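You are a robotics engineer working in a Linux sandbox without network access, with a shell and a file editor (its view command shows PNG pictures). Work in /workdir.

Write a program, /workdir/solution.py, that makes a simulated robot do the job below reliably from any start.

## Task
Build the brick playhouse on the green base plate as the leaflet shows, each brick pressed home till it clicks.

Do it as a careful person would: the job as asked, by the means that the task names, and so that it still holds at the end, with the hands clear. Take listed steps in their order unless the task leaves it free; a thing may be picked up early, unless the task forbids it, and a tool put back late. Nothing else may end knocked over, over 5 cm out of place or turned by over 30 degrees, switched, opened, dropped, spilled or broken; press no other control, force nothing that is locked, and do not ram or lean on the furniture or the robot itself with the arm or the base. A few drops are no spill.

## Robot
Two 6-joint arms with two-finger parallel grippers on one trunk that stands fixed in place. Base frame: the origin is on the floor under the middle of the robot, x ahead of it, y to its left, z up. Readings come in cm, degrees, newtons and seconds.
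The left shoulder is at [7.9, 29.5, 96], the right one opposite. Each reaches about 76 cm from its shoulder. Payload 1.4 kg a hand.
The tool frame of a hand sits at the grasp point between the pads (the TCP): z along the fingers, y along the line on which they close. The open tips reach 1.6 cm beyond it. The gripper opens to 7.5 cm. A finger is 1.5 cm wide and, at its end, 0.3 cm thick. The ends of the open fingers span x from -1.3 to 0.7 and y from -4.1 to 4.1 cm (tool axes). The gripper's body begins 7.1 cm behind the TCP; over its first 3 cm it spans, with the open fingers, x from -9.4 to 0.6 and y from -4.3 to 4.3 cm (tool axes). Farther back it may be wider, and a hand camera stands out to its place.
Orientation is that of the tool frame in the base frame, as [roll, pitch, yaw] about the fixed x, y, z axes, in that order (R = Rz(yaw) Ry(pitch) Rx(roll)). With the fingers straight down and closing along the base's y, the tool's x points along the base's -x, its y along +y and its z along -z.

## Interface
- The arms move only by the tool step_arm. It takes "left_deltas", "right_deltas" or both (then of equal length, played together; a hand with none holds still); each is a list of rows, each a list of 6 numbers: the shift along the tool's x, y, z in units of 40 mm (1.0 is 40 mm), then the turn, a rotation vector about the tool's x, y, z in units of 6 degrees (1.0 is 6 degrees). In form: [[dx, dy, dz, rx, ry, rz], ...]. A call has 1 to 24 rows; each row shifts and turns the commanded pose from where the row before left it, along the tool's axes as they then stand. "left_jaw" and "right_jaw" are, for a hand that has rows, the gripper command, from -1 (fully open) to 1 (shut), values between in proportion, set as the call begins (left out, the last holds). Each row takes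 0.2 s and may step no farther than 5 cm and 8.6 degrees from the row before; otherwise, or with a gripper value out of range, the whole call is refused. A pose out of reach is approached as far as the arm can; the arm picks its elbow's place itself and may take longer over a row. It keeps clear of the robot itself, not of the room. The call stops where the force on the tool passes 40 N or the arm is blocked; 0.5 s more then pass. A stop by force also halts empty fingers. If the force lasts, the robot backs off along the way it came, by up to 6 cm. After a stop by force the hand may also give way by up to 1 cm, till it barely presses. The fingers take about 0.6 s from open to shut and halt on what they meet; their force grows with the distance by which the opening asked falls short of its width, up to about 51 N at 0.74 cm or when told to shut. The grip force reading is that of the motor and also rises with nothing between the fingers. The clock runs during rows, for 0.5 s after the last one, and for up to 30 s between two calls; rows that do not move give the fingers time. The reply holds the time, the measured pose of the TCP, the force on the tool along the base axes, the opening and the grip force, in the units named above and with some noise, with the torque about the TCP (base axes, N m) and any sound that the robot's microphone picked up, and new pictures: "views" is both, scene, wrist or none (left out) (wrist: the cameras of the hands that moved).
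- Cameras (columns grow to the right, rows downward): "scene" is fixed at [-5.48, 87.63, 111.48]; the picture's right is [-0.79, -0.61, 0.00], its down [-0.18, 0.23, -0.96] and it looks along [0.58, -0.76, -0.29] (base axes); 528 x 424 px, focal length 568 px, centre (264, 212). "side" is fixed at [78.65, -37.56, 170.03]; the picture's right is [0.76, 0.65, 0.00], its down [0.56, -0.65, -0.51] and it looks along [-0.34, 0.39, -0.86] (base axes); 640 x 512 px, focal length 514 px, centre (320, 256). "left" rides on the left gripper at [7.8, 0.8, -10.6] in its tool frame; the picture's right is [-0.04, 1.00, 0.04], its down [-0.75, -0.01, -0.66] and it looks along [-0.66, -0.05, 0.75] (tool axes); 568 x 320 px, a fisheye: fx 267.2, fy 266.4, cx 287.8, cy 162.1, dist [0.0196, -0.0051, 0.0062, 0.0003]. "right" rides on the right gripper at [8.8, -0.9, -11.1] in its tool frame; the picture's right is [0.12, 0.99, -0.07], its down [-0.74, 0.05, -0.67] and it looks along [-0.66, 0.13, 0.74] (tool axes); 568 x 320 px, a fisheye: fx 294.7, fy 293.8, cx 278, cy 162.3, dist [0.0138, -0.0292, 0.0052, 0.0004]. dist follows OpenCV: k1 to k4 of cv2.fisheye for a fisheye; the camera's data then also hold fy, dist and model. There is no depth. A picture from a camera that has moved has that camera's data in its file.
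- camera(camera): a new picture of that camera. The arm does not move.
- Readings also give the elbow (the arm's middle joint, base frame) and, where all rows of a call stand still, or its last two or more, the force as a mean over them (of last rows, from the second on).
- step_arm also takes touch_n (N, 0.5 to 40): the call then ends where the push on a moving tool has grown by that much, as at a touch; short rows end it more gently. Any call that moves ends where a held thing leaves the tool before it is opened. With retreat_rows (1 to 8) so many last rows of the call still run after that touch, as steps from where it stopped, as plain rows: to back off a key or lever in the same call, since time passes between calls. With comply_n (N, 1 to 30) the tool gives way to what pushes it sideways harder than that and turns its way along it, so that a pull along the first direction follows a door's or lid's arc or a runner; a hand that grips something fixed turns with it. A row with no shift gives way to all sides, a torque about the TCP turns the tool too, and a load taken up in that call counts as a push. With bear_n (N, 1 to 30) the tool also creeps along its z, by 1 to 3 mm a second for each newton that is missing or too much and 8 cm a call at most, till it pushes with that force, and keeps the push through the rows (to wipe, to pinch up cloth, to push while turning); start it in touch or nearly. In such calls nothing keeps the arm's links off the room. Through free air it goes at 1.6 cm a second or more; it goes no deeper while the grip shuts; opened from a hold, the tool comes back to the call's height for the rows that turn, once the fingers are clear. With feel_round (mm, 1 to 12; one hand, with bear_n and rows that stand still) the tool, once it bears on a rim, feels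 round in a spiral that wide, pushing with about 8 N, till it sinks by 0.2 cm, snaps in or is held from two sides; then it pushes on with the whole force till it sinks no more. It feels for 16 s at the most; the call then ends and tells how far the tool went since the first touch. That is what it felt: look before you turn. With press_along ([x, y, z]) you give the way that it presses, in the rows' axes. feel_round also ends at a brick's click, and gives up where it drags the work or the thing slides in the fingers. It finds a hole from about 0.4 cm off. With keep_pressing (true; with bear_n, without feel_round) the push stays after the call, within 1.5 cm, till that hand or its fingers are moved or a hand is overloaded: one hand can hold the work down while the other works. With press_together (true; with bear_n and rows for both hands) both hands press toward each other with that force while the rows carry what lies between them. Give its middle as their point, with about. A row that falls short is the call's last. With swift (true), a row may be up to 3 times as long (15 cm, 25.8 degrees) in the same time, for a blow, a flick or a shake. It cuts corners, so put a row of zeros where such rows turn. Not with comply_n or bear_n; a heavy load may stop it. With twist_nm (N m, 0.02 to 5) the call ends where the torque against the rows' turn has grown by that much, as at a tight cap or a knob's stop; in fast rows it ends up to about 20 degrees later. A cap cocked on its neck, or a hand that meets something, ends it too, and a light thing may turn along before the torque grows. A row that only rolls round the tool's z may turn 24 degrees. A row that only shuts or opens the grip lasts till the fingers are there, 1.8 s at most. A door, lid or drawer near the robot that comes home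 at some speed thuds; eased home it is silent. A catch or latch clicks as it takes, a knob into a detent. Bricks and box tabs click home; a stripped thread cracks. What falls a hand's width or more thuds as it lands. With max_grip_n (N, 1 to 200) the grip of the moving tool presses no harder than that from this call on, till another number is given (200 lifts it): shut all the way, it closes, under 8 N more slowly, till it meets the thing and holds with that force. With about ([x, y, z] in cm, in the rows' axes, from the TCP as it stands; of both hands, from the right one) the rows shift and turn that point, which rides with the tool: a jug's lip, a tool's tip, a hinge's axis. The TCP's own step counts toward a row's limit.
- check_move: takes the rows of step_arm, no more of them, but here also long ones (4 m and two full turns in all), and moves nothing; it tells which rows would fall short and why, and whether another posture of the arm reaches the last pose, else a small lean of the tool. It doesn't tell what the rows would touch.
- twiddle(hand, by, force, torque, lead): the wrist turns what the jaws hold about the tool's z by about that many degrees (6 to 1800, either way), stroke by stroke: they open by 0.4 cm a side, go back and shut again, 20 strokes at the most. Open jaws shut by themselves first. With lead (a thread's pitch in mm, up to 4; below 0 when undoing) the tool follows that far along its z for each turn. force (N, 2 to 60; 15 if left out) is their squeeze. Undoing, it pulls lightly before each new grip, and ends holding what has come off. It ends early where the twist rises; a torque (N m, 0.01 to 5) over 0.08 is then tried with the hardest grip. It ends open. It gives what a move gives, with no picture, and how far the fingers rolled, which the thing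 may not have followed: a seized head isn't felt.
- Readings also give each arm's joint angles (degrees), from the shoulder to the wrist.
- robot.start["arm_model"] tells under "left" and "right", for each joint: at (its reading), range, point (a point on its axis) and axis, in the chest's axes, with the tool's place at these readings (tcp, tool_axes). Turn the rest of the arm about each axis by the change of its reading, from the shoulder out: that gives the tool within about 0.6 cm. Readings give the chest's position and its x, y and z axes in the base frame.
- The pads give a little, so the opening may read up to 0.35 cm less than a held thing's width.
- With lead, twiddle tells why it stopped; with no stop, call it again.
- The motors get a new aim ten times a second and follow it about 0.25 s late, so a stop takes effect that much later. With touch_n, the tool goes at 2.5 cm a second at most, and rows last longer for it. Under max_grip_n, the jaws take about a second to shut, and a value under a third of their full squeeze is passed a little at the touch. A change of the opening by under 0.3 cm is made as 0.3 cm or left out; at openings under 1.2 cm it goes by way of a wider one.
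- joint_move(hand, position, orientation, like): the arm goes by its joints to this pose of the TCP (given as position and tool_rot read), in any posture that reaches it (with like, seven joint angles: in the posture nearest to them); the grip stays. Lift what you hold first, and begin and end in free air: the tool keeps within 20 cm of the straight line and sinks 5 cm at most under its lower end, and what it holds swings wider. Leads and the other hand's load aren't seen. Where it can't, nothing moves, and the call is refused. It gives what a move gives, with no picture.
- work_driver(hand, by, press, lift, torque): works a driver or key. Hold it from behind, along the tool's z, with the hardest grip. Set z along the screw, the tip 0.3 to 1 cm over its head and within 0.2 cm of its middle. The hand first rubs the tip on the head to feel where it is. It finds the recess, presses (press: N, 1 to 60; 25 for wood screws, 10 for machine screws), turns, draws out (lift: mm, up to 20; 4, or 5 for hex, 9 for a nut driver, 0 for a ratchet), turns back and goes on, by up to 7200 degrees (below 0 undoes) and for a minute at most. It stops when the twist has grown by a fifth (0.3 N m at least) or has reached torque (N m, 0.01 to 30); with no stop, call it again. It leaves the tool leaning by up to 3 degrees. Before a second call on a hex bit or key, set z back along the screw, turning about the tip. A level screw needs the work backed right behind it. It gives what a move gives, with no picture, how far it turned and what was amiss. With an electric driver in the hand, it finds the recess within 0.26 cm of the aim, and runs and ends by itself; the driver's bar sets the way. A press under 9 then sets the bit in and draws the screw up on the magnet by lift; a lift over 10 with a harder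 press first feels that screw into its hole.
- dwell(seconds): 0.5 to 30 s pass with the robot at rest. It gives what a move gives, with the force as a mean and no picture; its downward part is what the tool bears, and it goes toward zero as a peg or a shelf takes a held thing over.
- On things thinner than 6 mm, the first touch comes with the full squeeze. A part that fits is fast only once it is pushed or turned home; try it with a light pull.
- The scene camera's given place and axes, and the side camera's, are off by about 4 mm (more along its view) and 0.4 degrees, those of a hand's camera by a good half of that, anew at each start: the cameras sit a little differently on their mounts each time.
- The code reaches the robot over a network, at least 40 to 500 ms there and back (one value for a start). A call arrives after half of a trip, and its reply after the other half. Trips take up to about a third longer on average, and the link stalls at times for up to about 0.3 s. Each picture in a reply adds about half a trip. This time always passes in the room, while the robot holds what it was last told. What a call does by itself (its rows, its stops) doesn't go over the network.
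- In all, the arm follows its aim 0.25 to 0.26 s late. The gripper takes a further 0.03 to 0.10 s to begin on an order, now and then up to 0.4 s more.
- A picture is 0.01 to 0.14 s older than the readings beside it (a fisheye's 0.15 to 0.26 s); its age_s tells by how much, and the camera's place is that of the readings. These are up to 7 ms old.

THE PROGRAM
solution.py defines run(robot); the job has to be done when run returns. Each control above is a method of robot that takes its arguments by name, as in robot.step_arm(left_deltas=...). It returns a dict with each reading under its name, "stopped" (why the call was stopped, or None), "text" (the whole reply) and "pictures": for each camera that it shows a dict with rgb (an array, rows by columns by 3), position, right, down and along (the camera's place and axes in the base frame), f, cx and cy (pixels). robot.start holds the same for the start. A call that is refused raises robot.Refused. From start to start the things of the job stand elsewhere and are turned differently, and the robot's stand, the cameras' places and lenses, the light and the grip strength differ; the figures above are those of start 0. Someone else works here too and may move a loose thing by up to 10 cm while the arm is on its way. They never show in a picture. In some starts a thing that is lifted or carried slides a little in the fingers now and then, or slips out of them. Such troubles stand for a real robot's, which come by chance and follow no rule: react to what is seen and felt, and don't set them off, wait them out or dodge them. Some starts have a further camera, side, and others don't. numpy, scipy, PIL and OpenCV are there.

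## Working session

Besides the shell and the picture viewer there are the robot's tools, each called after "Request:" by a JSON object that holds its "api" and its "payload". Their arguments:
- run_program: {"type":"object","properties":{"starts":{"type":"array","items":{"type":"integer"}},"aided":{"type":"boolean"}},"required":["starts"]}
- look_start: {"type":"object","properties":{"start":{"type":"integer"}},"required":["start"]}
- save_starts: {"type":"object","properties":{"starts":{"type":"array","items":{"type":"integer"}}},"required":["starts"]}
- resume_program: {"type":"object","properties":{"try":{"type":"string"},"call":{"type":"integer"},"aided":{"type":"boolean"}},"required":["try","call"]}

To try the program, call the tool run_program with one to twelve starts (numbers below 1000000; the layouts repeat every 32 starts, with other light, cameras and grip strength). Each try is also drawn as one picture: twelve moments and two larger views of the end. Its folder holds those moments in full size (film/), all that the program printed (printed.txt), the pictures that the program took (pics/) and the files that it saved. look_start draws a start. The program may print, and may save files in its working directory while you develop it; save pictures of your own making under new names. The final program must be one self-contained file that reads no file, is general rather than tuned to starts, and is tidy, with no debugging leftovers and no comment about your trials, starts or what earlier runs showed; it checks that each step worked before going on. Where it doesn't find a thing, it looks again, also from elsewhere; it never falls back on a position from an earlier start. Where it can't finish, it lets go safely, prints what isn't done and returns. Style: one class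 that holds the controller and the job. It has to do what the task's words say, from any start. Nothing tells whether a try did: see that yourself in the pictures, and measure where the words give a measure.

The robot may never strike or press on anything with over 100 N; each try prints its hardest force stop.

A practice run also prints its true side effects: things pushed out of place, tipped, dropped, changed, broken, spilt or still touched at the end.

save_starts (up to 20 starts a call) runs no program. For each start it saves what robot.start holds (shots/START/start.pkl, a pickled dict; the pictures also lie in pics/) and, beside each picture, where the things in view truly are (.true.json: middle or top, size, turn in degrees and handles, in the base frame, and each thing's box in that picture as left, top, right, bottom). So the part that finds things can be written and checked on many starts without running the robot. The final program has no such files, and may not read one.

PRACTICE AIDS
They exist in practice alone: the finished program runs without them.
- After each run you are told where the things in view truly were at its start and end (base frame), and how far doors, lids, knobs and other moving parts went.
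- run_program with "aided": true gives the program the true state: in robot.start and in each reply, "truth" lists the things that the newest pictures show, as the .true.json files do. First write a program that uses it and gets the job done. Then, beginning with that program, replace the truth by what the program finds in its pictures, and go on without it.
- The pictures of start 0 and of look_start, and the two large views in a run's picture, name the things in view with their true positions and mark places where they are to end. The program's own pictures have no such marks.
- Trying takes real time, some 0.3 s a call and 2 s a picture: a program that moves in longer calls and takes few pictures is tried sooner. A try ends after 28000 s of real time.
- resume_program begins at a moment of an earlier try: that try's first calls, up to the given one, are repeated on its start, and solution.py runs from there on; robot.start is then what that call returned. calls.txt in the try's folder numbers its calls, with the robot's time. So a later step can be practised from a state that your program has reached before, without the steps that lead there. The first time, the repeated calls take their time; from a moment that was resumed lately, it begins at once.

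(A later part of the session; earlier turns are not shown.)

```bash
cd /workdir && cat dev/src/f_plan.py dev/src/g_grips.py dev/src/m_plan.py
```

```text
# ---------------------------------------------------------------- keeping clear

TRUNK = solid(grid((-20, 17), (-43, 43), (78.5, 85.5))), solid(grid((-20, 9), (-35, 35), (80, 100)))


def off_trunk(points):
    return np.minimum(*(outside(body, points) for body in TRUNK))


def room_clearance(mat, points):
    """How far points are from the mat, the table, the leaflet and the robot's trunk."""
    height = points[..., 2] - mat.pose[2, 3]
    ground = np.minimum(height + MAT_THICKNESS, np.maximum(height, off_mat(mat, points)))
    return np.minimum(ground, np.minimum(off_leaflet(mat, points), off_trunk(points)))


def part_clearance(parts, points, limit=3.0):
    """How far points are from the nearest of the parts, up to a limit."""
    flat = points.reshape(-1, 3)
    least = np.full(len(flat), limit)
    low = np.flatnonzero(flat[:, 2] < max([middle_of(p)[2] + p.kind.hull.radius + limit for p in parts], default=0))
    for part in parts:
        near = low[norm(flat[low] - middle_of(part)) < part.kind.hull.radius + limit]
        least[near] = np.minimum(least[near], outside(part.kind.hull, apply(inv(part.pose), flat[near])))
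    return least.reshape(points.shape[:-1])


def joint_path(hand, poses):
    """Poses along the way through the given ones, with each joint turning evenly between them."""
    joints = np.clip(joints_for(hand, np.array(poses)), JOINT_LOW - 3, JOINT_HIGH + 3)
    path = [joints[:1]]
    for a, b in zip(joints, joints[1:]):
        count = int((np.abs(b - a) / (4, 5, 5, 7, 7, 7)).max()) + 1
        path.append(np.linspace(a, b, count + 1)[1:] if norm(b - a) > 0.01 else joints[:0])
    return tool_pose(hand, np.vstack(path + [joints[-1:]]))


def raised(hand, pose, height, inwards):
    """The pose at no less than a height, drawn towards the shoulder till it is in reach."""
    back = unit((SHOULDER[hand] - pose[:3, 3]) * (1, 1, 0))
    poses = shift(np.outer(inwards + np.arange(0, 24.0), back) + max(height - pose[2, 3], 0) * Z) @ pose
    return poses[np.argmax(np.minimum(slack(hand, poses), 0))]


def routes(hand, start, goal):
    """Ways from start to goal: the direct one, and others that go up, across and down."""
    yield joint_path(hand, [start, goal])
    low, high = sorted((start[2, 3], goal[2, 3]))
    for height, inwards in itertools.product((low + 4, high, high + 3, high + 7, high + 12, high + 18), (0, 8, -8)):
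        out, back = ([end, raised(hand, end, min(height, end[2, 3] + 5), min(inwards / 3, 0)),
                      raised(hand, end, height, inwards)] for end in (start, goal))
        yield joint_path(hand, out + back[::-1])


def rows_through(poses, stride):
    """The rows of step_arm that lead from the first pose through the others."""
    rows, pose = [], poses[0]
    for goal in poses[1:]:
        step = step_of(inv(pose) @ goal)
        count = int(max(norm(step[:3]) / stride, norm(step[3:]) / 8.3)) + 1
        stages = pose @ nudge(np.outer(np.arange(count + 1) / count, step))
        rows += (step_of(inv(stages[:-1]) @ stages[1:]) / (4, 4, 4, 6, 6, 6)).tolist()
        pose = goal
    return rows


# ---------------------------------------------------------------- grips

NEVER, DEAD_END, SLIDE, REGRIP = 1000.0, 100.0, 7.0, 3.0     # what plans cost, on the scale of hand_costs
PINCH = 3 * PITCH + 2 * STUD_RADIUS                          # the width of a line of four studs
FINGER_RIM = np.array([(x, 0, z) for z, *ends, _ in FINGER_CUTS[[0, 3]] for x in ends])
HAND_CORNERS = np.vstack([FINGER_RIM, grid((-10.3, 0.6), (-5.5, 5.5), [-5.3]), PALM, WRIST[-8:]])


def tool_axes(closing, pointing):
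    pose = np.eye(4)
    pose[:3, :3] = np.transpose([np.cross(closing, pointing), closing, pointing])
    return pose


def pinches_of(kind):
    """Tool poses, in the frame of a part that is too long for the fingers, that pinch a line of four of its studs."""
    poses = []
    for closing, pitch, stud in itertools.product((X, Y, -X, -Y), range(-30, 31, 10), kind.studs):
        middle, length = stud - STUD_HEIGHT * Z + np.abs(closing) * PITCH / 2, abs(kind.size @ closing)
        if length > FULL_GAP and round(abs(middle @ closing) / PITCH) in (0, round(length / PITCH / 2) - 3):
            pose = tool_axes(closing, -Z) @ turn(Y, pitch) @ up(-TIP)
            lowest = apply(pose, FINGER_RIM)[:, 2].min()
            poses.append(shift(middle - lowest * Z + max(pitch / 40, -0.3) * np.cross(Z, closing)) @ pose)
    return np.array(poses)


def grips_of(kind):
    """The ways to hold a part: tool poses in its frame, the widths held, and what speaks against each."""
    found = [(pose, PINCH, 6) for pose in pinches_of(kind)]
    for closing in (X, Y, Z):
        on_studs, by_lip = closing[2] == 1, closing[0] == 1 and kind.shape == 'slope'
        size = kind.size * (1, 1, FLAT / BRICK if by_lip else 1)
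        width = size @ closing + on_studs * STUD_HEIGHT
        if width > 6 or on_studs and size[2] == FLAT:
            continue
        middle = kind.studs[len(kind.studs) // 2] * (1, 1, 0.5) if on_studs else size * Z / 2
        for angle, flip in itertools.product(np.arange(0, 360, 11.25), (1, -1)):
            pointing = turn(closing, angle)[:3, :3] @ np.roll(closing, 1)
            pose = tool_axes(flip * closing, pointing) @ up(-TIP)
            deep = (np.abs(pointing) - 0.001 * size).argmax()
            down = np.eye(3)[deep] * np.sign(pointing[deep])
            aside = np.cross(down, closing)
            spare = 0.06 if on_studs else 0.17 if size[deep] < 1 else 0.42 * size[deep]
            depth = min(size[deep] / 2 - spare - (apply(pose, FINGER_RIM[:2]) @ down).max(), 0.7)
            depth *= np.abs(pointing[deep]) > 0.72 or size[deep] < 1
            depth -= (middle - size * Z / 2) @ down
            end = np.abs(aside) @ size / 2 - 0.9
            others = np.unique((kind.studs - middle) @ aside) if on_studs else (end, -end)
            variants = [(0, 0, 0)] + [(0, -0.35, 1.5)] * bool(0.4 < spare < 1)
            variants += [(along, 0, 1.5) for along in others if abs(along) > 0.5]
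            found += [(shift(middle + along * aside + (depth + deeper) * down) @ pose, width,
                       cost + 3 * (on_studs or by_lip) + 1.5 * closing[1] * (kind is WINDOW))
                      for along, deeper, cost in variants]
    poses, widths, costs = map(np.array, zip(*found))
    return Record(poses=poses, widths=widths, costs=costs)


GRIPS = {kind.name: grips_of(kind) for kind in KINDS}


def fit_to_press(kind, grips):
    """Which grips hold a part near its middle, from above, with the fingertips short of its underside."""
    rim, any_way = apply(grips, FINGER_RIM), kind is not SLOPE and kind.size[0] < FULL_GAP
    return ((rim[..., 2].min(axis=-1) > -0.03) & (norm(rim[..., :2, :2].mean(axis=-2)) < 0.55 + 0.1 * kind.body.radius)
            & (lean(grips) > 144) & (any_way | (np.abs(grips[..., 1, 1]) > 0.9)))


def set_down(kind, rests, grips):
    """For each rest and grip: how the part is tipped as it is let go, to keep the hand off the ground, and the cost.

    It is tipped only so far that it still falls onto its rest.
    """
    angles = np.array([0, 11.5, -11.5, 56, -56])
    tipped, further = (rests[:, None, None] @ turn(grips[:, None, :3, 1], angles + more * np.sign(angles)) for more in (0, 7))
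    heights = np.array([apply(poses, kind.body.corners)[..., 2] for poses in (tipped, further)])
    falls_back = np.diff(heights.mean(axis=-1) - heights.min(axis=-1), axis=0)[0] >= 0
    tipped = up(-heights[0].min(axis=-1)) @ tipped
    clear = apply(tipped @ grips[:, None], HAND_CORNERS)[..., 2].min(axis=-1) > 0.05
    costs = np.where(clear & falls_back, (angles / 11) ** 2, NEVER)
    rest, grip = np.indices(costs.shape[:2])
    return inv(rests[:, None]) @ tipped[rest, grip, costs.argmin(axis=-1)], costs.min(axis=-1)


def hand_costs(hand, errors, mat, poses):
    """What speaks against each tool pose: a slant, a joint near its end, the leaflet close by."""
    slant = 180 - lean(poses)
    costs = np.full(slant.shape, NEVER)
    usable = (slant < 58) & (norm(poses[..., :3, 3] - 24 * poses[..., :3, 2] - SHOULDER[hand]) < 60)
    if usable.any():
        spare = slack(hand, reading_for(hand, poses[usable], errors, 1))
        points = apply(poses[usable], HAND_CORNERS)
        room = np.minimum(off_leaflet(mat, points), off_trunk(points)).min(axis=1)
        costs[usable] = ((slant[usable] / 28) ** 2 + np.maximum(1 - spare / 18, 0) ** 2 + np.exp(-room)
                         + NEVER * ((spare < 0) | (room < 0.3)))
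    return np.minimum(costs, NEVER)


def flat_view(poses, allowed=0.35):
    """What speaks against tool poses that have the hand's camera low over the ground."""
    return 12 * np.maximum(-poses[..., 2, 0] - allowed, 0)


def ground_under(mat, part):
    """The mat, moved up or down so that the part, as it was seen, rests on it or on the table."""
    lowest = apply(part.pose, part.kind.hull.corners)[:, 2].min() - mat.pose[2, 3]
    on_table = off_mat(mat, middle_of(part)) > (-1 if askew(part) else 0.5)
    return Record(pose=up(min(lowest + on_table * MAT_THICKNESS, 1)) @ mat.pose, half=mat.half)


def askew(part):
    return np.abs(part.pose[2, :3]).max() < np.cos(np.radians(5))


def elbow_room(ground, parts, poses, widths):
    """How far the hand, a little open, keeps from the parts at each pose; below zero if it meets anything."""
    room = np.empty(len(poses))
    for width in set(widths):
        points = apply(poses[widths == width], hand_points(round(width + 0.6, 1)))
        above = room_clearance(ground, points)
        above = np.minimum(above[:, :16].min(axis=1) * 10 + 1, above[:, 16:].min(axis=1) * 3)
        room[widths == width] = np.minimum(part_clearance(parts, points).min(axis=1), above)
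    return room


def tightness(room):
    return np.where(room < 0, NEVER, 4 * np.exp(-np.abs(room) / 0.35))


def opening(width, more=1.6):
    """The gap of fingers that are open round something; in a pinch they have to fit between the studs."""
    return min(width + (0.36 if width == PINCH else more), FULL_GAP)


def way_out(pose):
    """The way up that slides the fingers along what lies between them."""
    return unit(Z - pose[2, 1] * pose[:3, 1])

    # ------------------------------------------------------------ planning

    def costs(self, hand, poses):
        """What speaks against each pose of a hand; also, that something has gone wrong there before."""
        failures = sum(alike(attempt.pose, poses) for attempt in self.failed if attempt.hand == hand)
        return hand_costs(hand, self.errors[hand], self.mat, poses) + REGRIP * failures

    def seat_costs(self, hand, place, plate, grips, widths):
        """For each grip, the cost of pressing the part home with it, and the way round that goes with that."""
        turns = turn(Z, np.arange(0, 360, 360 / place.kind.symmetry))
        poses = (plate @ place.pose @ turns)[:, None] @ grips
        costs = (self.costs(hand, poses) + self.costs(hand, up(3) @ poses)) + NEVER * ~fit_to_press(place.kind, grips)
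        costs += ((180 - lean(grips)) / 24) ** 4 + flat_view(grips, 0.15) * (1 + (place.kind is TILE))
        usable = costs < NEVER
        beside = [p for p in self.built if p.pose[2, 3] + p.kind.size[2] > place.pose[2, 3] + 0.1]
        room = elbow_room(self.mat, standing(plate, beside)[1:] + self.loose, poses[usable],
                          np.broadcast_to(widths, usable.shape)[usable])
        costs[usable] += tightness(room)
        return costs.min(axis=0), turns[costs.argmin(axis=0)]

    def free_spots(self, corners, leaving):
        """Poses on the mat where a part with these corners lies clear: some handy for either arm, some for both."""
        depth, width = self.mat.half - 2
        spots = apply(self.mat.pose, grid(np.arange(-depth, depth, 1.5), np.arange(-width, width, 1.5), [0]))
        left, right = (np.abs(norm((spots - SHOULDER[hand])[:, :2]) - 36) for hand in SIDE)
        parts = [part for part in self.house() + self.loose if part is not leaving]
        foot = grid(*(np.linspace(-half, half, int(half) + 3) for half in np.abs(corners).max(axis=0)[:2]), [0.5])
        found = []
        for yaw in range(0, 180, 20):
            points, chosen = spots[:, None] + apply(turn(Z, yaw), foot), []
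            room = np.min([part_clearance(parts, points, 6), part_clearance(self.keep_free, points, 7.5) - 1.5,
                           -3 * off_mat(self.mat, points)], axis=(0, 2))
            for away in (left, right, np.maximum(left, right)) * 3:
                cost = (away / 10) ** 2 + 6 * np.exp(-room / 1.5) + NEVER * (room < 0.9)
                cost += 3 * sum(norm(spots - spot) < 4 for spot in chosen)
                if cost.min() < NEVER:
                    chosen.append(spots[cost.argmin()])
            found += [shift(spot) @ turn(Z, yaw + more) for spot in chosen for more in (0, 180)]
        if not found:
            raise RuntimeError('there is no free place on the mat')
        return np.array(found)

    def outlook(self, place, plate, part=None):
        """What is still to be paid on the way to a seat: from each grip, and from each place to put the part by."""
        kind, grips = place.kind, GRIPS[place.kind.name]
        upright = lean((part or self.carried()[0]).pose) < 45
        downs = [-Z] if upright else [-Z] + [side * down for down in (X, Y) for side in (1, -1)
                                             if kind.shape != 'slope' or side * down[0] >= 0]
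        rests = np.array([resting(kind, down) for down in downs])
        tips, tipping = set_down(kind, rests, grips.poses)
        rest, grip = np.nonzero(tipping < NEVER)
        spots = self.free_spots(np.vstack(apply(rests, kind.body.corners)), part)[:, None]
        putting, taking, direct = {}, {}, {}
        for hand in SIDE:
            costs = np.full((len(spots), *tipping.shape), NEVER)
            costs[:, rest, grip] = self.costs(hand, spots @ (rests[rest] @ tips[rest, grip] @ grips.poses[grip]))
            putting[hand] = costs + tipping
            taking[hand] = costs + NEVER * tipping + grips.costs + flat_view(rests[:, None] @ grips.poses)
            direct[hand] = self.seat_costs(hand, place, plate, grips.poses, grips.widths)[0]
        onward = direct
        for _ in range(5):
            from_stop = REGRIP + np.min([taking[hand] + onward[hand] for hand in SIDE], axis=(0, 3), initial=DEAD_END)
            by_stop = {hand: (putting[hand] + from_stop[..., None]).min(axis=(0, 1)) for hand in SIDE}
            onward = {hand: np.minimum(direct[hand], by_stop[hand]) for hand in SIDE}
        return Record(onward=onward, by_stop=by_stop, spots=spots, rests=rests, from_stop=from_stop)

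    def best_grip(self, part, onward=None, last=None):
        """The best way to pick a part up, given what each grip costs from there on; last is kept if nearly as good.

        Where no grip is in reach, the fingers may come at a skew and turn the part as they close.
        """
        grips, options = GRIPS[part.kind.name], []
        others = [other for other in self.house() + self.loose if other is not part]
        tips = apply(part.pose @ grips.poses, TIP * Z[None])[:, 0]
        for skew, hand in itertools.product((0, 20, -20, 40, -40), SIDE):
            if len(options) > 1 and min(option.cost for option in options) < DEAD_END / 3 + (skew / 8) ** 2:
                break
            poses = shift(tips) @ turn(Z, skew) @ shift(-tips) @ part.pose @ grips.poses
            spans = (grips.widths + 2 * abs(np.sin(np.radians(skew)))) / np.cos(np.radians(skew))
            costs = np.maximum(self.costs(hand, poses), self.costs(hand, up(3) @ poses)) + grips.costs + (skew / 8) ** 2
            costs += NEVER * ((grips.widths == PINCH) & (skew != 0))
            costs += flat_view(poses) * (1 if part.level else 3) + (onward[hand] if onward else 0)
            room, usable = np.zeros(len(costs)), costs < NEVER
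            room[usable] = elbow_room(ground_under(self.mat, part), others, poses[usable], spans[usable])
            costs += tightness(room) - (alike(last.pose, poses) if last and last.hand == hand else 0)
            index = costs.argmin()
            options.append(Record(hand=hand, cost=costs[index], width=grips.widths[index], span=spans[index],
                                  room=room[index], pose=poses[index] @ up(-self.longer.get(hand, 0))))
        return min(options, key=lambda option: option.cost)
```

```bash
cd /workdir && cat dev/src/n_hands.py dev/src/l_look.py
```

```text
    # ------------------------------------------------------------ picking up and putting down

    def see_again(self, part, hand):
        """The part as a new picture shows it."""
        view, point = self.picture(hand), middle_of(part)
        part.detail = 0
        self.scan(view)
        self.loose = [other for other in self.loose if other is not part]
        near = [other for other in self.loose if other.kind is part.kind and norm(middle_of(other) - point) < 3]
        if not near:
            self.miss(point)
            raise RuntimeError(f'the {part.kind.name} is not where it was')
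        return min(near, key=lambda other: norm(middle_of(other) - point))

    def hover(self, hand, pose, part, gap):
        """Goes to a pose over a part, or as far from it as the hand's camera needs to show all of the part."""
        back, higher = grid(sorted(range(-6, 9), key=abs), (0, 2, 4, 6)).T
        poses = shift(np.outer(back, unit(pose[:3, 0] * (1, 1, 0)))) @ up(higher + 0.2 * np.abs(back)) @ pose
        cameras, points = poses @ self.mount[hand], apply(part.pose, part.kind.edges[:, 0])
        seen = apply(inv(cameras), points)
        costs = np.maximum((-seen[..., 1] / seen[..., 2]).max(axis=1) - 0.48, 0) + np.hypot(back, 1.5 * higher) / 100
        costs += [behind(BEAM, points, eye, 0.2).mean() for eye in cameras[:, :3, 3]]
        room = self.clearance(apply(poses, hand_points(round(gap), 2))).min(axis=1)
        costs += 2 * ((self.costs(hand, poses) >= NEVER) | (room < min(room[0], 1.2)))
        self.travel(hand, poses[costs.argmin()], gap)

    def pick_up(self, part, onward):
        """Hovers over a part, looks, and takes it once the picture agrees with the plan."""
        grip = None
        for looks in range(5):
            grip, last = self.best_grip(part, onward, grip), grip
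            if grip.cost > NEVER / 2:
                raise RuntimeError(f'there is no way to grip the {part.kind.name}')
            hand, gap = grip.hand, opening(grip.span, np.clip(0.3 + grip.room, 0.7, 1.8))
            top = apply(part.pose, part.kind.hull.corners)[:, 2].max() - apply(grip.pose, FINGER_RIM)[:, 2].min()
            over, above = (shift(way_out(grip.pose) * (top + more)) @ grip.pose for more in (2.2, 0.6))
            self.attempt = grip
            if last and last.hand == hand and alike(last.pose, grip.pose):
                break
            self.hover(hand, over, part, gap)
            part = self.see_again(part, hand)
        else:
            raise RuntimeError(f'the pictures of the {part.kind.name} do not agree')
        self.follow(hand, [over, above], stride=1.2, gap=gap)
        if grip.span == PINCH:
            self.reach_between_studs(hand, grip.pose)
        else:
            self.settle(hand, above, 0.1, 0.4)
            self.lower(hand, part, grip.pose)
        self.play(hand, [], gap=0, pause=3)
        if not grip.width - 0.58 < self.gap(hand) < grip.span + 0.3:
            self.let_go(hand, gap)
            raise RuntimeError(f'the fingers did not close on the {part.kind.name} as they should')
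        self.loose = [other for other in self.loose if other is not part]
        self.held = Record(hand=hand, kind=part.kind, width=grip.width, doubt=0.15, score=0.8,
                           square=grip.span == grip.width and self.gap(hand) < grip.width,
                           pose=between_pads(part.kind, inv(self.tool(hand)) @ part.pose))
        self.rise(hand, 3)
        self.check_grip(self.picture(hand))

    def leading(self, hand, goal):
        """The aim for a short move to a goal: it keeps the lead that the present aim has on the reading."""
        joints = joints_for(hand, np.array([self.aim[hand], reading_for(hand, goal, self.errors[hand]), self.reading(hand)]))
        return true_pose(hand, tool_pose(hand, joints[0] + joints[1] - joints[2]), self.errors[hand])

    def lower(self, hand, part, goal):
        """Brings the open fingers down round a part; where height matters, they first feel for the ground.

        To close on a brick's studs and hollow underside, they have to stay on the ground.
        """
        corners = apply(part.pose, part.kind.body.corners)[:, 2]
        spare = apply(goal @ up(self.longer.get(hand, 0)), FINGER_RIM)[:, 2].min() - np.sort(corners)[:4].mean()
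        if not askew(part) and (spare < 0.3 or spare < 0.9 and part.level and hand not in self.longer):
            self.push(hand, up(-spare - 0.4) @ goal, TIP * Z, -3.5 * Z, stride=0.8, pause=1)
            early = self.tool(hand)[2, 3] - goal[2, 3] + spare
            if -0.9 < early < 0.55:
                goal = up(early) @ goal
                self.longer[hand] = self.longer.get(hand, 0) + early
            if spare < 0.3 and abs(goal[:3, 1] @ part.pose[:3, 2]) > 0.7:
                self.settle(hand, up(-spare - 0.1) @ goal, 0.3, 0.3)
                return
            self.follow(hand, [goal], stride=1)
        else:
            self.follow(hand, [self.leading(hand, goal)], stride=0.8)
        self.settle(hand, goal, 0.25, 0.08 if spare < 0.3 else 0.2)

    def reach_between_studs(self, hand, goal):
        self.settle(hand, up(0.9) @ goal, 0.07, 0.25)
        self.push(hand, self.leading(hand, goal), TIP * Z, np.outer((0, -3), Z), stride=0.4)

    def rise(self, hand, height, **options):
        tool = self.tool(hand)
        goal = reading_for(hand, shift(height * way_out(tool)) @ tool, self.errors[hand])
        self.follow(hand, [true_pose(hand, raised(hand, goal, 0, 0), self.errors[hand])], stride=1.2, **options)

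    def let_go(self, hand, gap):
        self.play(hand, [], gap=gap, pause=2)
        self.held = None
        self.rise(hand, 4.5)

    def check_grip(self, view):
        """Sees how the held part now sits between the fingers."""
        held = self.held
        if self.gap(held.hand) < held.width - 0.9:
            raise RuntimeError(f'the {held.kind.name} has slipped out')
        found = fit_held(view, held, self.palette[held.hand], standing(view.pose @ view.plate, self.built))
        if found.score > 0.45:
            held.pose, held.doubt = found.pose, 0.08
        held.score = max(found.score, 0.75)

    def held_grip(self):
        return (inv(self.held.pose) @ up(self.longer.get(self.held.hand, 0)))[None]

    def best_stop(self, outlook):
        """The best place to put the held part down, how it is tipped there, and what it costs from here on."""
        tips, tipping = set_down(self.held.kind, outlook.rests, self.held_grip() @ up(-0.4))
        stops = outlook.spots @ outlook.rests
        poses = stops @ tips[:, 0] @ self.held_grip()
        costs = self.costs(self.held.hand, poses) + tipping[:, 0]
        usable = costs < NEVER
        ground = Record(pose=up(-0.4) @ self.mat.pose, half=self.mat.half)
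        costs[usable] += tightness(elbow_room(ground, self.house() + self.loose, poses[usable],
                                              np.full(usable.sum(), self.held.width + 1)))
        # The outlook leaves out what stands round a stop, so the best ones are looked at one by one.
        hoped, best = costs + outlook.from_stop, None
        for spot, rest in zip(*np.unravel_index(np.argsort(hoped, axis=None)[:60], hoped.shape)):
            if best and hoped[spot, rest] > best.cost - 0.3:
                break
            part = Record(kind=self.held.kind, pose=stops[spot, rest], level=True, score=0.8, detail=0, tip=tips[rest, 0])
            part.cost = costs[spot, rest] + REGRIP + min(self.best_grip(part, outlook.onward).cost, DEAD_END)
            best = part if not best or part.cost < best.cost else best
        return best

    def put_down(self, stop):
        """Sets the held part on the mat, by touch, and lets go."""
        held, pose = self.held, stop.pose @ stop.tip
        self.attempt = Record(hand=held.hand, pose=pose @ inv(held.pose))
        self.travel(held.hand, up(3) @ self.attempt.pose)
        view = self.picture(held.hand)
        self.check_grip(view)
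        self.scan(view)
        if part_clearance(self.loose + self.house(), apply(pose, held.kind.edges[:, 0])).min() < 0:
            raise RuntimeError(f'something lies where the {held.kind.name} was to be put')
        self.push(held.hand, up(-0.3) @ pose @ inv(held.pose), TIP * Z, -2.5 * Z, stride=0.7, pause=1)
        self.follow(held.hand, [up(0.1) @ self.tool(held.hand)])
        self.loose.append(stop)
        self.let_go(held.hand, opening(held.width))

    def move_aside(self, part, site):
        """Puts a loose brick on a free place from which it can later be brought to the plate at its site."""
        place = next(place for place in HOUSE[::-1] if place.kind is part.kind)
        self.pick_up(part, self.outlook(place, site, part).by_stop)
        self.put_by(site)

    def put_by(self, site):
        place = next(place for place in HOUSE[::-1] if place.kind is self.held.kind)
        self.put_down(self.best_stop(self.outlook(place, site)))

    # ------------------------------------------------------------ looking

    def picture(self, hand, loaded=False):
        """The last call's picture, or else a new one. Where it shows the plate, that tells of the arm's errors."""
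        if hand not in self.reply['pictures']:
            self.play(hand, [], pause=1, views='wrist')
        view = make_view(self.reply['pictures'][hand], self.tool(hand),
                         self.mount[hand] @ nudge(self.errors[hand][7:]), self.gap(hand))
        view.hand, view.reading = hand, self.camera_reading(hand) @ inv(self.mount[hand])
        self.locate(view)
        pose, view.plate_studs = self.track_plate(view)
        if self.plate is None and not view.plate_studs:
            return view
        view.plate = inv(view.pose) @ (pose if view.plate_studs else self.plate)
        if view.plate_studs >= 25 and not loaded:
            self.sightings.append(Record(hand=hand, reading=view.reading, mount=self.mount[hand], plate=view.plate,
                                         touches=self.touches))
            del self.sightings[25:-25]
            self.errors = arm_errors(self.sightings, self.errors)
            self.locate(view)
        pose = view.pose @ view.plate
        detail, central = detail_at(view, pose[:3, 3]), unit(view.plate[:3, 3])[2] > 0.85
        doubt = 5 if detail < 6 else 0 if detail > 8 and central else 2
        if view.plate_studs and (self.mat is None or norm((pose - self.plate)[:2, 3]) > doubt):
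            self.plate = shift(pose[:3, 3]) @ turn(Z, heading(pose[:3, 0]))
            if self.mat:
                self.mat.pose[2, 3] += (pose[2, 3] - self.mat.pose[2, 3]) / (4 if self.palette else 2)
        return view

    def locate(self, view):
        errors = self.errors[view.hand]
        view.tool = true_pose(view.hand, view.reading, errors)
        view.pose = view.tool @ self.mount[view.hand] @ nudge(errors[7:])

    def track_plate(self, view):
        """The plate's pose in a picture, and the number of its studs that were seen."""
        known = sum(sighting.hand == view.hand for sighting in self.sightings) >= 3
        spread = (0.6, 0.6, 0.4, 1, 1, 3) if known else (2, 2, 2, 4, 4, 5)
        if self.plate is None:
            return search_plate(view, shift(45, 0, SHOULDER[view.hand][2] - 21), [], spread, [])
        blockers, enough = self.loose + self.carried() + standing(self.plate, self.unpressed)[1:], 6 if self.built else 12
        pose, studs = fit_plate(view, self.plate, self.plate, self.built, spread, blockers, 0.55)
        if studs < enough and self.built and norm((view.tool - self.plate)[:2, 3]) < 8.5:
            guesses = shift(np.vstack([0 * Z, ring(0.7, 0, 6)])) @ self.plate
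            pose, studs = fit_house(view, guesses, self.built, blockers, (0.5, 0.3))
        if studs >= enough:
            return pose, studs
        on_mat = up(self.mat.pose[2, 3] - self.plate[2, 3] if self.mat else 0) @ self.plate
        pose, studs = search_plate(view, on_mat, self.built, spread, blockers)
        return pose, studs * (studs >= 20)

    def look_at(self, point, distance, yaw=0, hand=None):
        """Takes a picture of a point from about that far, with the hand turned by about yaw."""
        hand = hand or ('left' if point[1] > 0 else 'right')
        pitches, rolls, yaws, stretch = grid(range(-20, 61, 10), (-20, 0, 20), range(-105, 106, 15),
                                             (0.85, 1, 1.15, 1.3, 1.5, 1.8, 2.2)).T
        poses = (turn(Z, heading(point - SHOULDER[hand])) @ turn(Y, -pitches) @ turn(X, rolls)
                 @ turn(Z, yaws) @ FINGERS_DOWN)
        cameras = poses @ self.mount[hand] @ turn(X, 15)
        poses = shift(point - cameras[:, :3, 3] - cameras[:, :3, 2] * (distance * stretch)[:, None]) @ poses
        cost = (3 * np.abs(stretch - 1) + ((180 - lean(cameras)) / 35) ** 2 + np.abs(yaws - yaw) / 40
                + np.hypot(pitches, 2 * rolls) / 60 + 4 * behind(BEAM, (poses @ self.mount[hand])[:, :3, 3], point, 2))
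        usable = np.flatnonzero(slack(hand, reading_for(hand, poses, self.errors[hand], 1)) > 2)
        room = self.clearance(apply(poses[usable], hand_points(4, 2)))
        height = poses[usable, 2, 3] - self.mat.pose[2, 3]
        usable = usable[(room.min(axis=1) > 2.5) & (height > (6 if self.palette else 10))]
        if not len(usable):
            raise RuntimeError(f'the {hand} hand cannot look there')
        self.travel(hand, poses[usable[cost[usable].argmin()]], self.open_gap(hand))
        return self.picture(hand)

    def find_plate(self):
        """Looks over the table from above the robot's edge of it till the plate is seen."""
        for (x, y, z, pitch), hand in itertools.product(
                ((30, 12, 98, 0), (34, 0, 96, 15), (34, 30, 96, 10), (24, 5, 98, -15), (44, 15, 96, 20)), SIDE):
            self.travel(hand, shift(x, y * SIDE[hand], z) @ turn(Y, -pitch) @ FINGERS_DOWN, self.open_gap(hand))
            view = self.picture(hand)
            if view.plate_studs >= 20:
                self.plate_lost = False
                return view
        raise LookupError('the base plate is not to be seen')

    def survey(self):
        """Learns the arms' errors from the plate, then maps the mat and the bricks on and round it."""
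        views = [self.find_plate()]
        self.mat = Record(pose=shift(self.plate[:3, 3]), half=np.array([7, 70]))
        for hand in (views[0].hand, OTHER[views[0].hand]):
            for distance, yaw in ((28, 0), (22, 75), (20, 0), (22, -75), (30, -30), (25, 40), (33, 10), (25, -50)):
                if sum(sighting.hand == hand for sighting in self.sightings) < 5:
                    views.append(self.look_at(self.plate[:3, 3], distance, yaw, hand))
        side = SIDE[views[-1].hand]
        for x, y in ((-0.8, 0.35), (-0.8, 0.9), (0.4, 0.85), (-0.8, -0.35), (-0.8, -0.9), (0.4, -0.85)):
            self.map_mat(views)
            views.append(self.look_at((self.mat.pose @ shift(*(self.mat.half * (x, y * side)), 0))[:3, 3], 27))
        self.map_mat(views)
        (depth, width), step = self.mat.half, 2.0
        self.area = apply(self.mat.pose, grid(np.arange(-depth - 5, depth, step), np.arange(-width - 12, width + 12, step), [1]))
        self.searched = np.zeros(len(self.area))
        self.palette = {hand: palette_of([view for view in views if view.hand == hand], self.mat) for hand in SIDE}
        for view in views[::-1]:
            self.scan(view)
        for _ in range(10):
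            if all(len(self.sure(kind)) >= self.needed().count(kind.name) for kind in KINDS):
                break
            self.look_further(KINDS)
        return True

    def map_mat(self, views):
        for view in views:
            self.locate(view)
        self.mat = mat_in(views, up(self.mat.pose[2, 3] - self.plate[2, 3]) @ self.plate)

    def needed(self):
        return [place.kind.name for place in HOUSE[len(self.built):]]

    def sure(self, kind, least=SURE):
        """The loose bricks of a kind that fit their pictures best, as many as are needed at the most."""
        parts = [part for part in self.loose if part.kind is kind and part.score > least]
        return sorted(parts, key=lambda part: -part.score)[:self.needed().count(kind.name)]

    def scan(self, view):
        """Brings the list of loose bricks up to date from a picture."""
        kinds, house = [kind for kind in KINDS if kind.name in self.needed()], standing(view.pose @ view.plate, self.built)
        self.loose = find_bricks(view, self.palette[view.hand], self.mat, house, self.carried(), self.loose, kinds)
        self.searched += np.minimum(detail_at(view, self.area) / 11, 1) ** 5 * in_sight(view, self.area, house[1:])

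    def look_further(self, kinds):
        """Takes one more look: at a doubtful brick like those kinds, or else where least has been seen."""
        colours = {kind.colour for kind in kinds}
        doubtful = [part for part in self.loose if part.kind.colour in colours and not any(
            part is other for other in self.sure(part.kind))]
        if not any(self.look_closer(part) for part in sorted(doubtful, key=lambda part: -part.score)):
            closeness = np.exp(-0.5 * (norm(self.area - self.area[:, None]) / 4) ** 2)
            least = (closeness @ np.sqrt(self.searched) / closeness.sum(axis=1)).argmin()
            self.searched += 0.3 * closeness[least]
            self.scan(self.look_at(self.area[least], 24, next(self.yaws)))

    def look_closer(self, part):
        """Takes a close look at a part, unless it has had two. Tells whether it did."""
        point = middle_of(part)
        looks = sum(norm(point - other) < 3 for other in self.doubts)
        if looks < 2:
            self.doubts.append(point)
            part.detail = 0
            self.scan(self.look_at(point, 20, (0, 60)[looks]))
        return looks < 2

    def miss(self, point):
        """Notes that a brick is no longer at a point, so that the search begins again round it."""
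        self.searched = np.minimum(self.searched + 0.5, (norm(self.area - point) / 22) ** 3)
        self.doubts = []

    def find(self, kind):
        """The loose bricks of a kind, after a search if any are missing."""
        for looks in range(30):
            likely = self.sure(kind, max(SURE - 0.03 * looks, 0.55))
            if len(likely) >= (self.needed().count(kind.name) if looks < 3 else 1):
                return likely
            self.look_further([kind])
        raise LookupError(f'no {kind.name} is to be found')
```

```bash
cd /workdir && grep -h "HOME" runs/0{2[0-9],30}*/log.txt | sed 's/^\[[0-9|]*\] *//' | sort | uniq -c | sort -rn; grep -n "HOME.* 5$" runs/0*/log.txt; cat sm; cat dev/chk; cat dev/src/k_moves.py
```

```text
    395 HOME ['click'] 0
    246 HOME ['click'] 1
     34 HOME ['click', 'pop', 'click'] 1
     25 HOME ['click'] 2
     12 HOME ['click', 'pop', 'click', 'pop', 'click'] 1
     11 HOME ['click', 'pop', 'click'] 0
      8 HOME ['click'] 6
      6 HOME ['click'] 7
      4 HOME ['pop', 'click'] 1
      2 HOME [] 5
      2 HOME ['click'] 5
      2 HOME ['click'] 11
      2 HOME ['click', 'pop', 'click', 'pop', 'pop', 'click'] 1
      1 HOME ['pop', 'pop', 'click'] 1
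      1 HOME ['pop', 'click'] 5
      1 HOME ['pop', 'click', 'pop', 'click'] 1
      1 HOME ['click'] 3
      1 HOME ['click'] 21
      1 HOME ['click'] 16
      1 HOME ['click'] 13
      1 HOME ['click', 'pop', 'click'] 7
      1 HOME ['click', 'pop', 'click'] 6
      1 HOME ['click', 'pop', 'click'] 3
      1 HOME ['click', 'pop', 'click', 'pop', 'pop', 'click'] 5
      1 HOME ['click', 'pop', 'click', 'pop', 'click'] 6
      1 HOME ['click', 'pop', 'click', 'pop', 'click'] 0
runs/022_start19/log.txt:255:[558|156]   HOME ['click'] 5
runs/022_start21/log.txt:291:[630|166]   HOME ['click'] 5
runs/024_start99/log.txt:331:[643|191]   HOME ['pop', 'click'] 5
runs/025_start145/log.txt:364:[857|205]   HOME ['click', 'pop', 'click', 'pop', 'pop', 'click'] 5
runs/030_start207/log.txt:67:[184|54]   HOME [] 5
runs/030_start216/log.txt:94:[236|63]   HOME [] 5
#!/usr/bin/env python3
"""sm runglob: one line per seat"""
import sys,glob,re
for d in sorted(glob.glob(f'/workdir/runs/{sys.argv[1]}')):
    try: T=open(d+'/log.txt').read()
    except OSError: continue
    print('##',d.split('/')[-1],*re.findall(r'survey (\{.*\})',T)); out=[]
    for blk in re.split(r'(?m)^(?=\[\d+\|\d+\] ===)',T)[1:]:
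        m=re.match(r'\[(\d+)\|(\d+)\] === (\d+)',blk); s=''; tr=[]
        for l in blk.split('\n'):
            for k,c in (('] pick','p'),('put down','D'),('seat [','.'),('engaged','E'),('heard click','c'),('heard pop','!'),('slid','S'),('stopped','#'),('thud','T'),('WEDGED','W')):
                if k in l: s+=c
            if 'trying again' in l or 'EXC' in l or 'letting go' in l or 'Giving' in l: s+='?'; tr.append(l.split(': ',1)[-1].replace('; trying again','').replace('the ','')[:75])
            if 'HOME' in l and int(l.split()[-1])>0: s+='h%s'%l.split()[-1]
        if len(sys.argv)>2 or tr or s.count('.')>9 or s.count('p')>2 or re.search('h[3-9]|T|#|W',s): out.append(f'{m[3]}@{m[1]}:{s}'+(' <'+'|'.join(dict.fromkeys(tr))[:260]+'>' if tr else ''))
    print('  '.join(out)); print(T.strip().split('\n')[-1])
#!/usr/bin/env python3
"""chk runglob: from aided truth, when does a brick that is counted as built not sit home"""
import sys; sys.path.insert(0,'/workdir/dev')
from dbg import *
import os
for d in sorted(glob.glob(f'/workdir/runs/{sys.argv[1]}')):
    r=os.path.basename(d); bad={}; ev=[]
    for l in load(r):
        T=l['reply'].get('truth',[]); P=[t for t in T if 'base' in t['name']]
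        if not P or l['plate'] is None: continue
        P=tpart(P[0]).pose; P=P@turn(Z,180*(P[:3,0]@l['plate'][:3,0]<0))
        n=l['before']['built']-(0 if l['before']['held'] else 1)
        for k,s in enumerate(HOUSE[:max(n,0)]):
            c=(P@s.pose)[:3,3]; m=[tpart(t).pose[:3,3]-c for t in T if NAMES[t['name']] is s.kind]; m=[x for x in m if norm(x)<1.2]
            if m:
                b=m[0][2]>.17 and l['reply']['truth'][0]['foot_top_z'][1]-l['reply']['truth'][0]['foot_top_z'][0]<1.25
                if b!=bad.get(k,False): ev.append('%d%s@%d(n%d)'%(k,'UP%.1f'%m[0][2] if b else 'ok',l['call'],n))
                bad[k]=b
    print(r[:3],r.split('start')[1],'BAD %s'%[k for k in bad if bad[k]] if any(bad.values()) else 'fine',*ev[:12])


# ---------------------------------------------------------------- the controller and the job

PARKED = {hand: shift(24, 50 * side, 101) @ turn(Z, 45 * side) @ FINGERS_DOWN for hand, side in SIDE.items()}
STILL = [0.0] * 6
SURE = 0.72                                      # the score above which a brick is taken as found


class Builder:
    """Finds the bricks with the hands' cameras and presses them onto the plate in the leaflet's order.

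    A step that went wrong raises RuntimeError; whoever can try it another way catches that.
    """

    def __init__(self, robot):
        self.robot, self.reply, self.sounds = robot, robot.start, []
        self.aim = {hand: self.reading(hand) for hand in SIDE}
        self.mount = {hand: inv(self.reading(hand)) @ self.camera_reading(hand) for hand in SIDE}
        self.errors = {hand: np.zeros(len(ERROR_SPREAD)) for hand in SIDE}
        self.sightings, self.palette, self.parked = [], {}, set()
        self.plate = self.mat = self.held = None
        self.built, self.unpressed, self.loose, self.doubts = [], [], [], []
        self.area = self.searched = None
        self.yaws = itertools.cycle((0, 50, -50, 20, 85, -85, -20))
        self.longer, self.keep_free, self.touches = {}, [], 0
        self.site, self.plate_lost, self.working = None, False, None
        self.attempt, self.failed, self.presses = None, [], 0

    # ------------------------------------------------------------ readings

    def reading(self, hand):
        pose = shift(self.reply[hand + '_position'])
        pose[:3, :3] = Rotation.from_euler('xyz', self.reply[hand + '_tool_rot'], degrees=True).as_matrix()
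        return pose

    def camera_reading(self, hand):
        lens = self.reply['pictures'][hand]
        pose = shift(lens['position'])
        pose[:3, :3] = Rotation.from_matrix(np.transpose([lens['right'], lens['down'], lens['along']])).as_matrix()
        return pose

    def tool(self, hand):
        return true_pose(hand, self.reading(hand), self.errors[hand])

    def gap(self, hand):
        return self.reply[hand + '_finger_gap']

    def open_gap(self, hand):
        return None if self.held and self.held.hand == hand else FULL_GAP

    def house(self):
        return [] if self.plate is None else standing(self.plate, self.built + self.unpressed)

    def carried(self):
        held = self.held
        return [Record(kind=held.kind, pose=self.tool(held.hand) @ held.pose)] if held else []

    # ------------------------------------------------------------ moving

    def play(self, hand, aims, stride=4.0, gap=None, pause=0, **options):
        """Leads the commanded pose through the aims. Tells whether the arm went all the way."""
        rows = rows_through([self.aim[hand], *aims], stride) + [STILL] * pause
        if gap is not None:
            options[hand + '_jaw'] = float(np.clip(1 - 2 * gap / FULL_GAP, -1, 1))
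        self.parked.discard(hand)
        for first in range(0, len(rows), 24):
            self.reply = self.robot.step_arm(**{hand + '_deltas': rows[first:first + 24]}, **options)
            self.sounds += re.findall('click|pop', str(self.reply.get('heard')))
            if self.reply['stopped'] or 'out of reach' in self.reply['text']:
                self.aim[hand] = self.reading(hand)
                return False
        self.aim[hand] = aims[-1] if len(aims) else self.aim[hand]
        return True

    def follow(self, hand, poses, **options):
        """Moves the tool through true poses; it may end a little short of the last."""
        if not self.play(hand, reading_for(hand, np.array(poses), self.errors[hand]), **options):
            if self.reply['stopped'] or norm((self.tool(hand) - poses[-1])[:3, 3]) > 1.5:
                raise RuntimeError(f'the {hand} arm was stopped: {self.reply["stopped"] or "out of reach"}')

    def settle(self, hand, goal, aside=0.06, upward=0.15):
        """Corrects the aim, against the joints' friction and sag, till the tool is at the goal."""
        wanted = reading_for(hand, goal, self.errors[hand])
        for _ in range(7):
            miss = (wanted - self.reading(hand))[:3] @ (0, 0, TIP, 1)
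            if norm(miss[:2]) < aside and abs(miss[2]) < upward:
                break
            joints = joints_for(hand, np.array([self.aim[hand], wanted, self.reading(hand)]))
            aim = tool_pose(hand, joints[0] + 0.85 * (joints[1] - joints[2]))
            if norm((aim - wanted)[:3, 3]) > 2 or not self.play(hand, [aim], stride=0.3):
                break

    def push(self, hand, poses, point, forces, **options):
        """Has the tool, held at about each true pose, push with each force in turn at a point of its own."""
        readings = reading_for(hand, poses, self.errors[hand]).reshape(-1, 4, 4)
        return self.play(hand, [pushing_aim(hand, reading, point, force)
                                for reading in readings for force in np.atleast_2d(forces)], **options)

    def clearance(self, points):
        return np.minimum(room_clearance(self.mat, points), part_clearance(self.house() + self.loose, points))

    def travel(self, hand, goal, gap=None):
        """Goes to a pose by the shortest way that keeps the hand and its load well clear of things."""
        if goal is not PARKED[hand]:
            self.park(OTHER[hand])
            self.working = hand
        points = hand_points(round(max(gap or 0, self.gap(hand))), 2)
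        if self.held and self.held.hand == hand:
            points = np.vstack([points, apply(self.held.pose, self.held.kind.edges[::3, 0])])
        best = None
        for path in routes(hand, self.reading(hand), reading_for(hand, goal, self.errors[hand])):
            room = np.full(len(path), 3.0)
            if self.mat:
                room = self.clearance(apply(true_pose(hand, path, self.errors[hand]), points)).min(axis=1)
            cost = (norm(np.diff(path[:, :3, 3], axis=0)).sum() + 10 * (np.maximum(2.5 - room, 0) ** 2).sum()
                    + 1000 * max(min(room[0], room[-1], 1.2) - room.min(), 0))
            if best is None or cost < best.cost:
                best = Record(cost=cost, path=path, room=room)
            if room.min() > 2.5:
                break
        if best.room.min() < min(best.room[0], best.room[-1], 0.5) - 0.3:
            raise RuntimeError(f'there is no clear way for the {hand} arm')
        self.follow(hand, true_pose(hand, best.path[1:], self.errors[hand]), gap=gap)

    def park(self, hand):
        if hand not in self.parked:
            self.travel(hand, PARKED[hand])
            self.parked.add(hand)
```

```bash
cd /workdir && cat hops; sed -n '/^HOUSE/,/^$/p' dev/src/b_parts.py; grep -n "^LEAD_IN\|^PITCH\|^STUD\|^FLAT\|^BRICK\|^TIP\|^MAT_TH\|^BEAM" dev/src/*.py; cat dev/dbg.py
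```

```text
#!/usr/bin/env python3
"""hops run:seat ...: aside x,y / height / rot for each landing picture"""
import sys,re,glob
for a in sys.argv[1:]:
    r,n=a.split(':'); T=open(glob.glob(f'/workdir/runs/{r}')[0]+'/log.txt').read()
    blk=[b for b in re.split(r'(?m)^(?=\[\d+\|\d+\] ===)',T)[1:] if re.match(r'\S+ === %s '%n,b)][-1]; out=[]
    for l in blk.split('\n'):
        m=re.match(r'\[\d+\|(\d+)\] +seat \[(.*?)\] aside \[(.*?)\] rot \[(.*?)\] Fz (\S+)',l)
        if m: z=float(m[2].split()[2]); x,y=map(float,m[3].split()); t=max(map(float,m[4].split()),key=abs); out.append(('P' if float(m[5])>12 else '')+'%d,%d/%d'%(100*x,100*y,100*z)+('r%.1f'%t if abs(t)>1 else '')); last=m[1]
        elif 'heard' in l: out.append(l.split('heard ')[1])
    print(a,blk.split('\n')[0].split(' t ')[0][-22:],'pic<',last,':',' '.join(out))
HOUSE = [
    seat(2, YELLOW_1X2, 3, 6, 0), seat(2, YELLOW_2X3, 1, 4, 0), seat(2, YELLOW_2X3, 5, 4, 0),
    seat(3, TILE, 3, 1, 0), seat(3, BLUE_1X2, 1, 1, 0), seat(3, BLUE_1X2, 5, 1, 0),
    seat(4, ROUND, 8, 1, 0), seat(4, YELLOW_1X6, 1, 6, 3),
    seat(5, YELLOW_1X6, 1, 6, 6), seat(5, WINDOW, 1, 4, 3), seat(5, WINDOW, 5, 4, 3),
    seat(6, CEILING, 1, 4, 9),
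    seat(7, YELLOW_2X3, 3, 4, 10), seat(7, SLOPE, 1, 4, 10), seat(7, SLOPE, 5, 4, 10, 180),
    seat(8, SLOPE, 2, 4, 13), seat(8, SLOPE, 4, 4, 13, 180),
    seat(9, CHIMNEY, 3, 5, 16),
]
dev/src/a_geom.py:103:TIP, FULL_GAP = 1.6, 7.5
dev/src/b_parts.py:56:BEAM = solid(grid((-20, 15.6), (-43.3, 43.3), (80, 85)))    # what the arms stand on
dev/src/b_parts.py:78:PITCH, BRICK, FLAT = 1.6, 1.92, 0.64
dev/src/b_parts.py:79:STUD_HEIGHT, STUD_RADIUS, LEAD_IN = 0.42, 0.46, 0.33
dev/src/b_parts.py:80:MAT_THICKNESS, LEAFLET_LEAN = 0.9, 30
dev/src/c_vision.py:144:STUD_CELL = 0.08
dev/src/c_vision.py:154:STUD_PATTERN = stud_pattern()
import sys,pickle,glob,json,time; sys.path.insert(0,'/workdir/dev')
from sol import *
import sol
np.set_printoptions(precision=2, suppress=True, linewidth=190)
NAMES={'green base plate':PLATE,'yellow two-by-three brick':YELLOW_2X3,'yellow one-by-two brick':YELLOW_1X2,'grey two-by-two building tile':TILE,'blue one-by-two brick':BLUE_1X2,'yellow one-by-six brick':YELLOW_1X6,'red round brick':ROUND,'white one-by-two window frame':WINDOW,'white three-by-six building plate':CEILING,'orange two-by-three sloped brick':SLOPE}
def rd(r,h):
    T=shift(r[h+'_position']); T[:3,:3]=Rotation.from_euler('xyz',r[h+'_tool_rot'],degrees=True).as_matrix(); return T
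def cam(c):
    T=shift(c['position']); T[:3,:3]=np.array([c['right'],c['down'],c['along']]).T; return T
def tpart(t):
    k=NAMES[t['name']]
    return Record(kind=k,pose=shift(*t['centre'][:2],t['foot_top_z'][0])@turn(Z,t['yaw']+(90 if k is YELLOW_2X3 else 0)),t=t)
def draw(view,parts,z=3,blockers=(),crop=None,label=True,mask=True):
    im=cv2.resize(view.lens['rgb'][...,::-1],None,fx=z,fy=z,interpolation=cv2.INTER_CUBIC)
    if mask:
        m=cv2.resize(view.open.view(np.uint8),None,fx=z,fy=z,interpolation=cv2.INTER_NEAREST)
        cv2.drawContours(im,cv2.findContours(m,cv2.RETR_LIST,cv2.CHAIN_APPROX_SIMPLE)[0],-1,(255,128,0),1)
    for p in parts:
        P,_,o,S=visible_features(view,p,[q for q in (*parts,*blockers) if q is not p])
        for u in project(view,np.vstack([P,S])): cv2.circle(im,tuple(np.rint(((u+.5)*z-.5)*8).astype(int)),6 if z>1.6 else 2,(255,0,255),-1,cv2.LINE_AA,3)
        if label and len(P):
            u=project(view,P); cv2.putText(im,p.kind.name.split()[1][:4]+(' %d'%(100*p.score) if hasattr(p,'score') else ''),(int(u[:,0].min()*z),int(u[:,1].max()*z+11)),0,.4,(0,255,0),1)
    if crop is not None:
        x,y,w,h=[int(c*z) for c in crop]; im=cv2.copyMakeBorder(im,h,h,w,w,0); im=im[y+h:y+2*h,x+w:x+2*w]
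        if im.shape[:2]!=(h,w): im=np.zeros((h,w,3),'u1')
    return np.ascontiguousarray(im)
def sheet(ims,cols,name='a'):
    ims=list(ims)
    while len(ims)%cols: ims.append(ims[0]*0)
    cv2.imwrite(f'/workdir/v/{name}.png',np.vstack([np.hstack(ims[i:i+cols]) for i in range(0,len(ims),cols)]))
def tag(im,s): return cv2.putText(im,str(s),(3,14),0,.45,(255,255,0),1)
def load(run,name='views'):
    L=[]
    with open(glob.glob(f'/workdir/runs/{run}')[0]+f'/{name}.pkl','rb') as f:
        while True:
            try: L.append(pickle.load(f))
            except EOFError: return L
def vw(l,st=None):
    st=st or l['before']; h=l['hand']; r=l['reply']; c=r['pictures'][h]; e=l.get('errors',st['errors'])[h]; m=st['mount'][h]
    T=true_pose(h,cam(c)@inv(m),e); v=make_view(c,T,m@nudge(e[7:13]),r[h+'_finger_gap']); v.hand=h; v.tool=T; v.i=l['i']; return v
BY={k.name:k for k in KINDS+[PLATE]}
def fat(P): return [Record(**dict(p,kind=BY[p['kind']])) for p in P]
def around(v,p,parts,z=3,w=90,**k):
    u=project(v,p); return draw(v,parts,z,crop=(u[0]-w/2,u[1]-w/2,w,w),**k)
def builder(run,call):
    import wrap
    n=run.split('start')[1]; d=glob.glob(f'/workdir/runs/{run}')[0]
    C=[c for c in load(run,'calls') if c['n']<=call]
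    b=wrap.make(sol)(Record(start=pickle.load(open('/workdir/shots/0/start.pkl','rb')),n=0)); b.restore(f'{d}/state{call}.pkl'); b.reply=dict(C[-1]['reply'],pictures={}); return b
def first(run,n):
    L=[]
    with open(f'/workdir/runs/{run}/views.pkl','rb') as f:
        for _ in range(n):
            try: L.append(pickle.load(f))
            except EOFError: break
    return L
```

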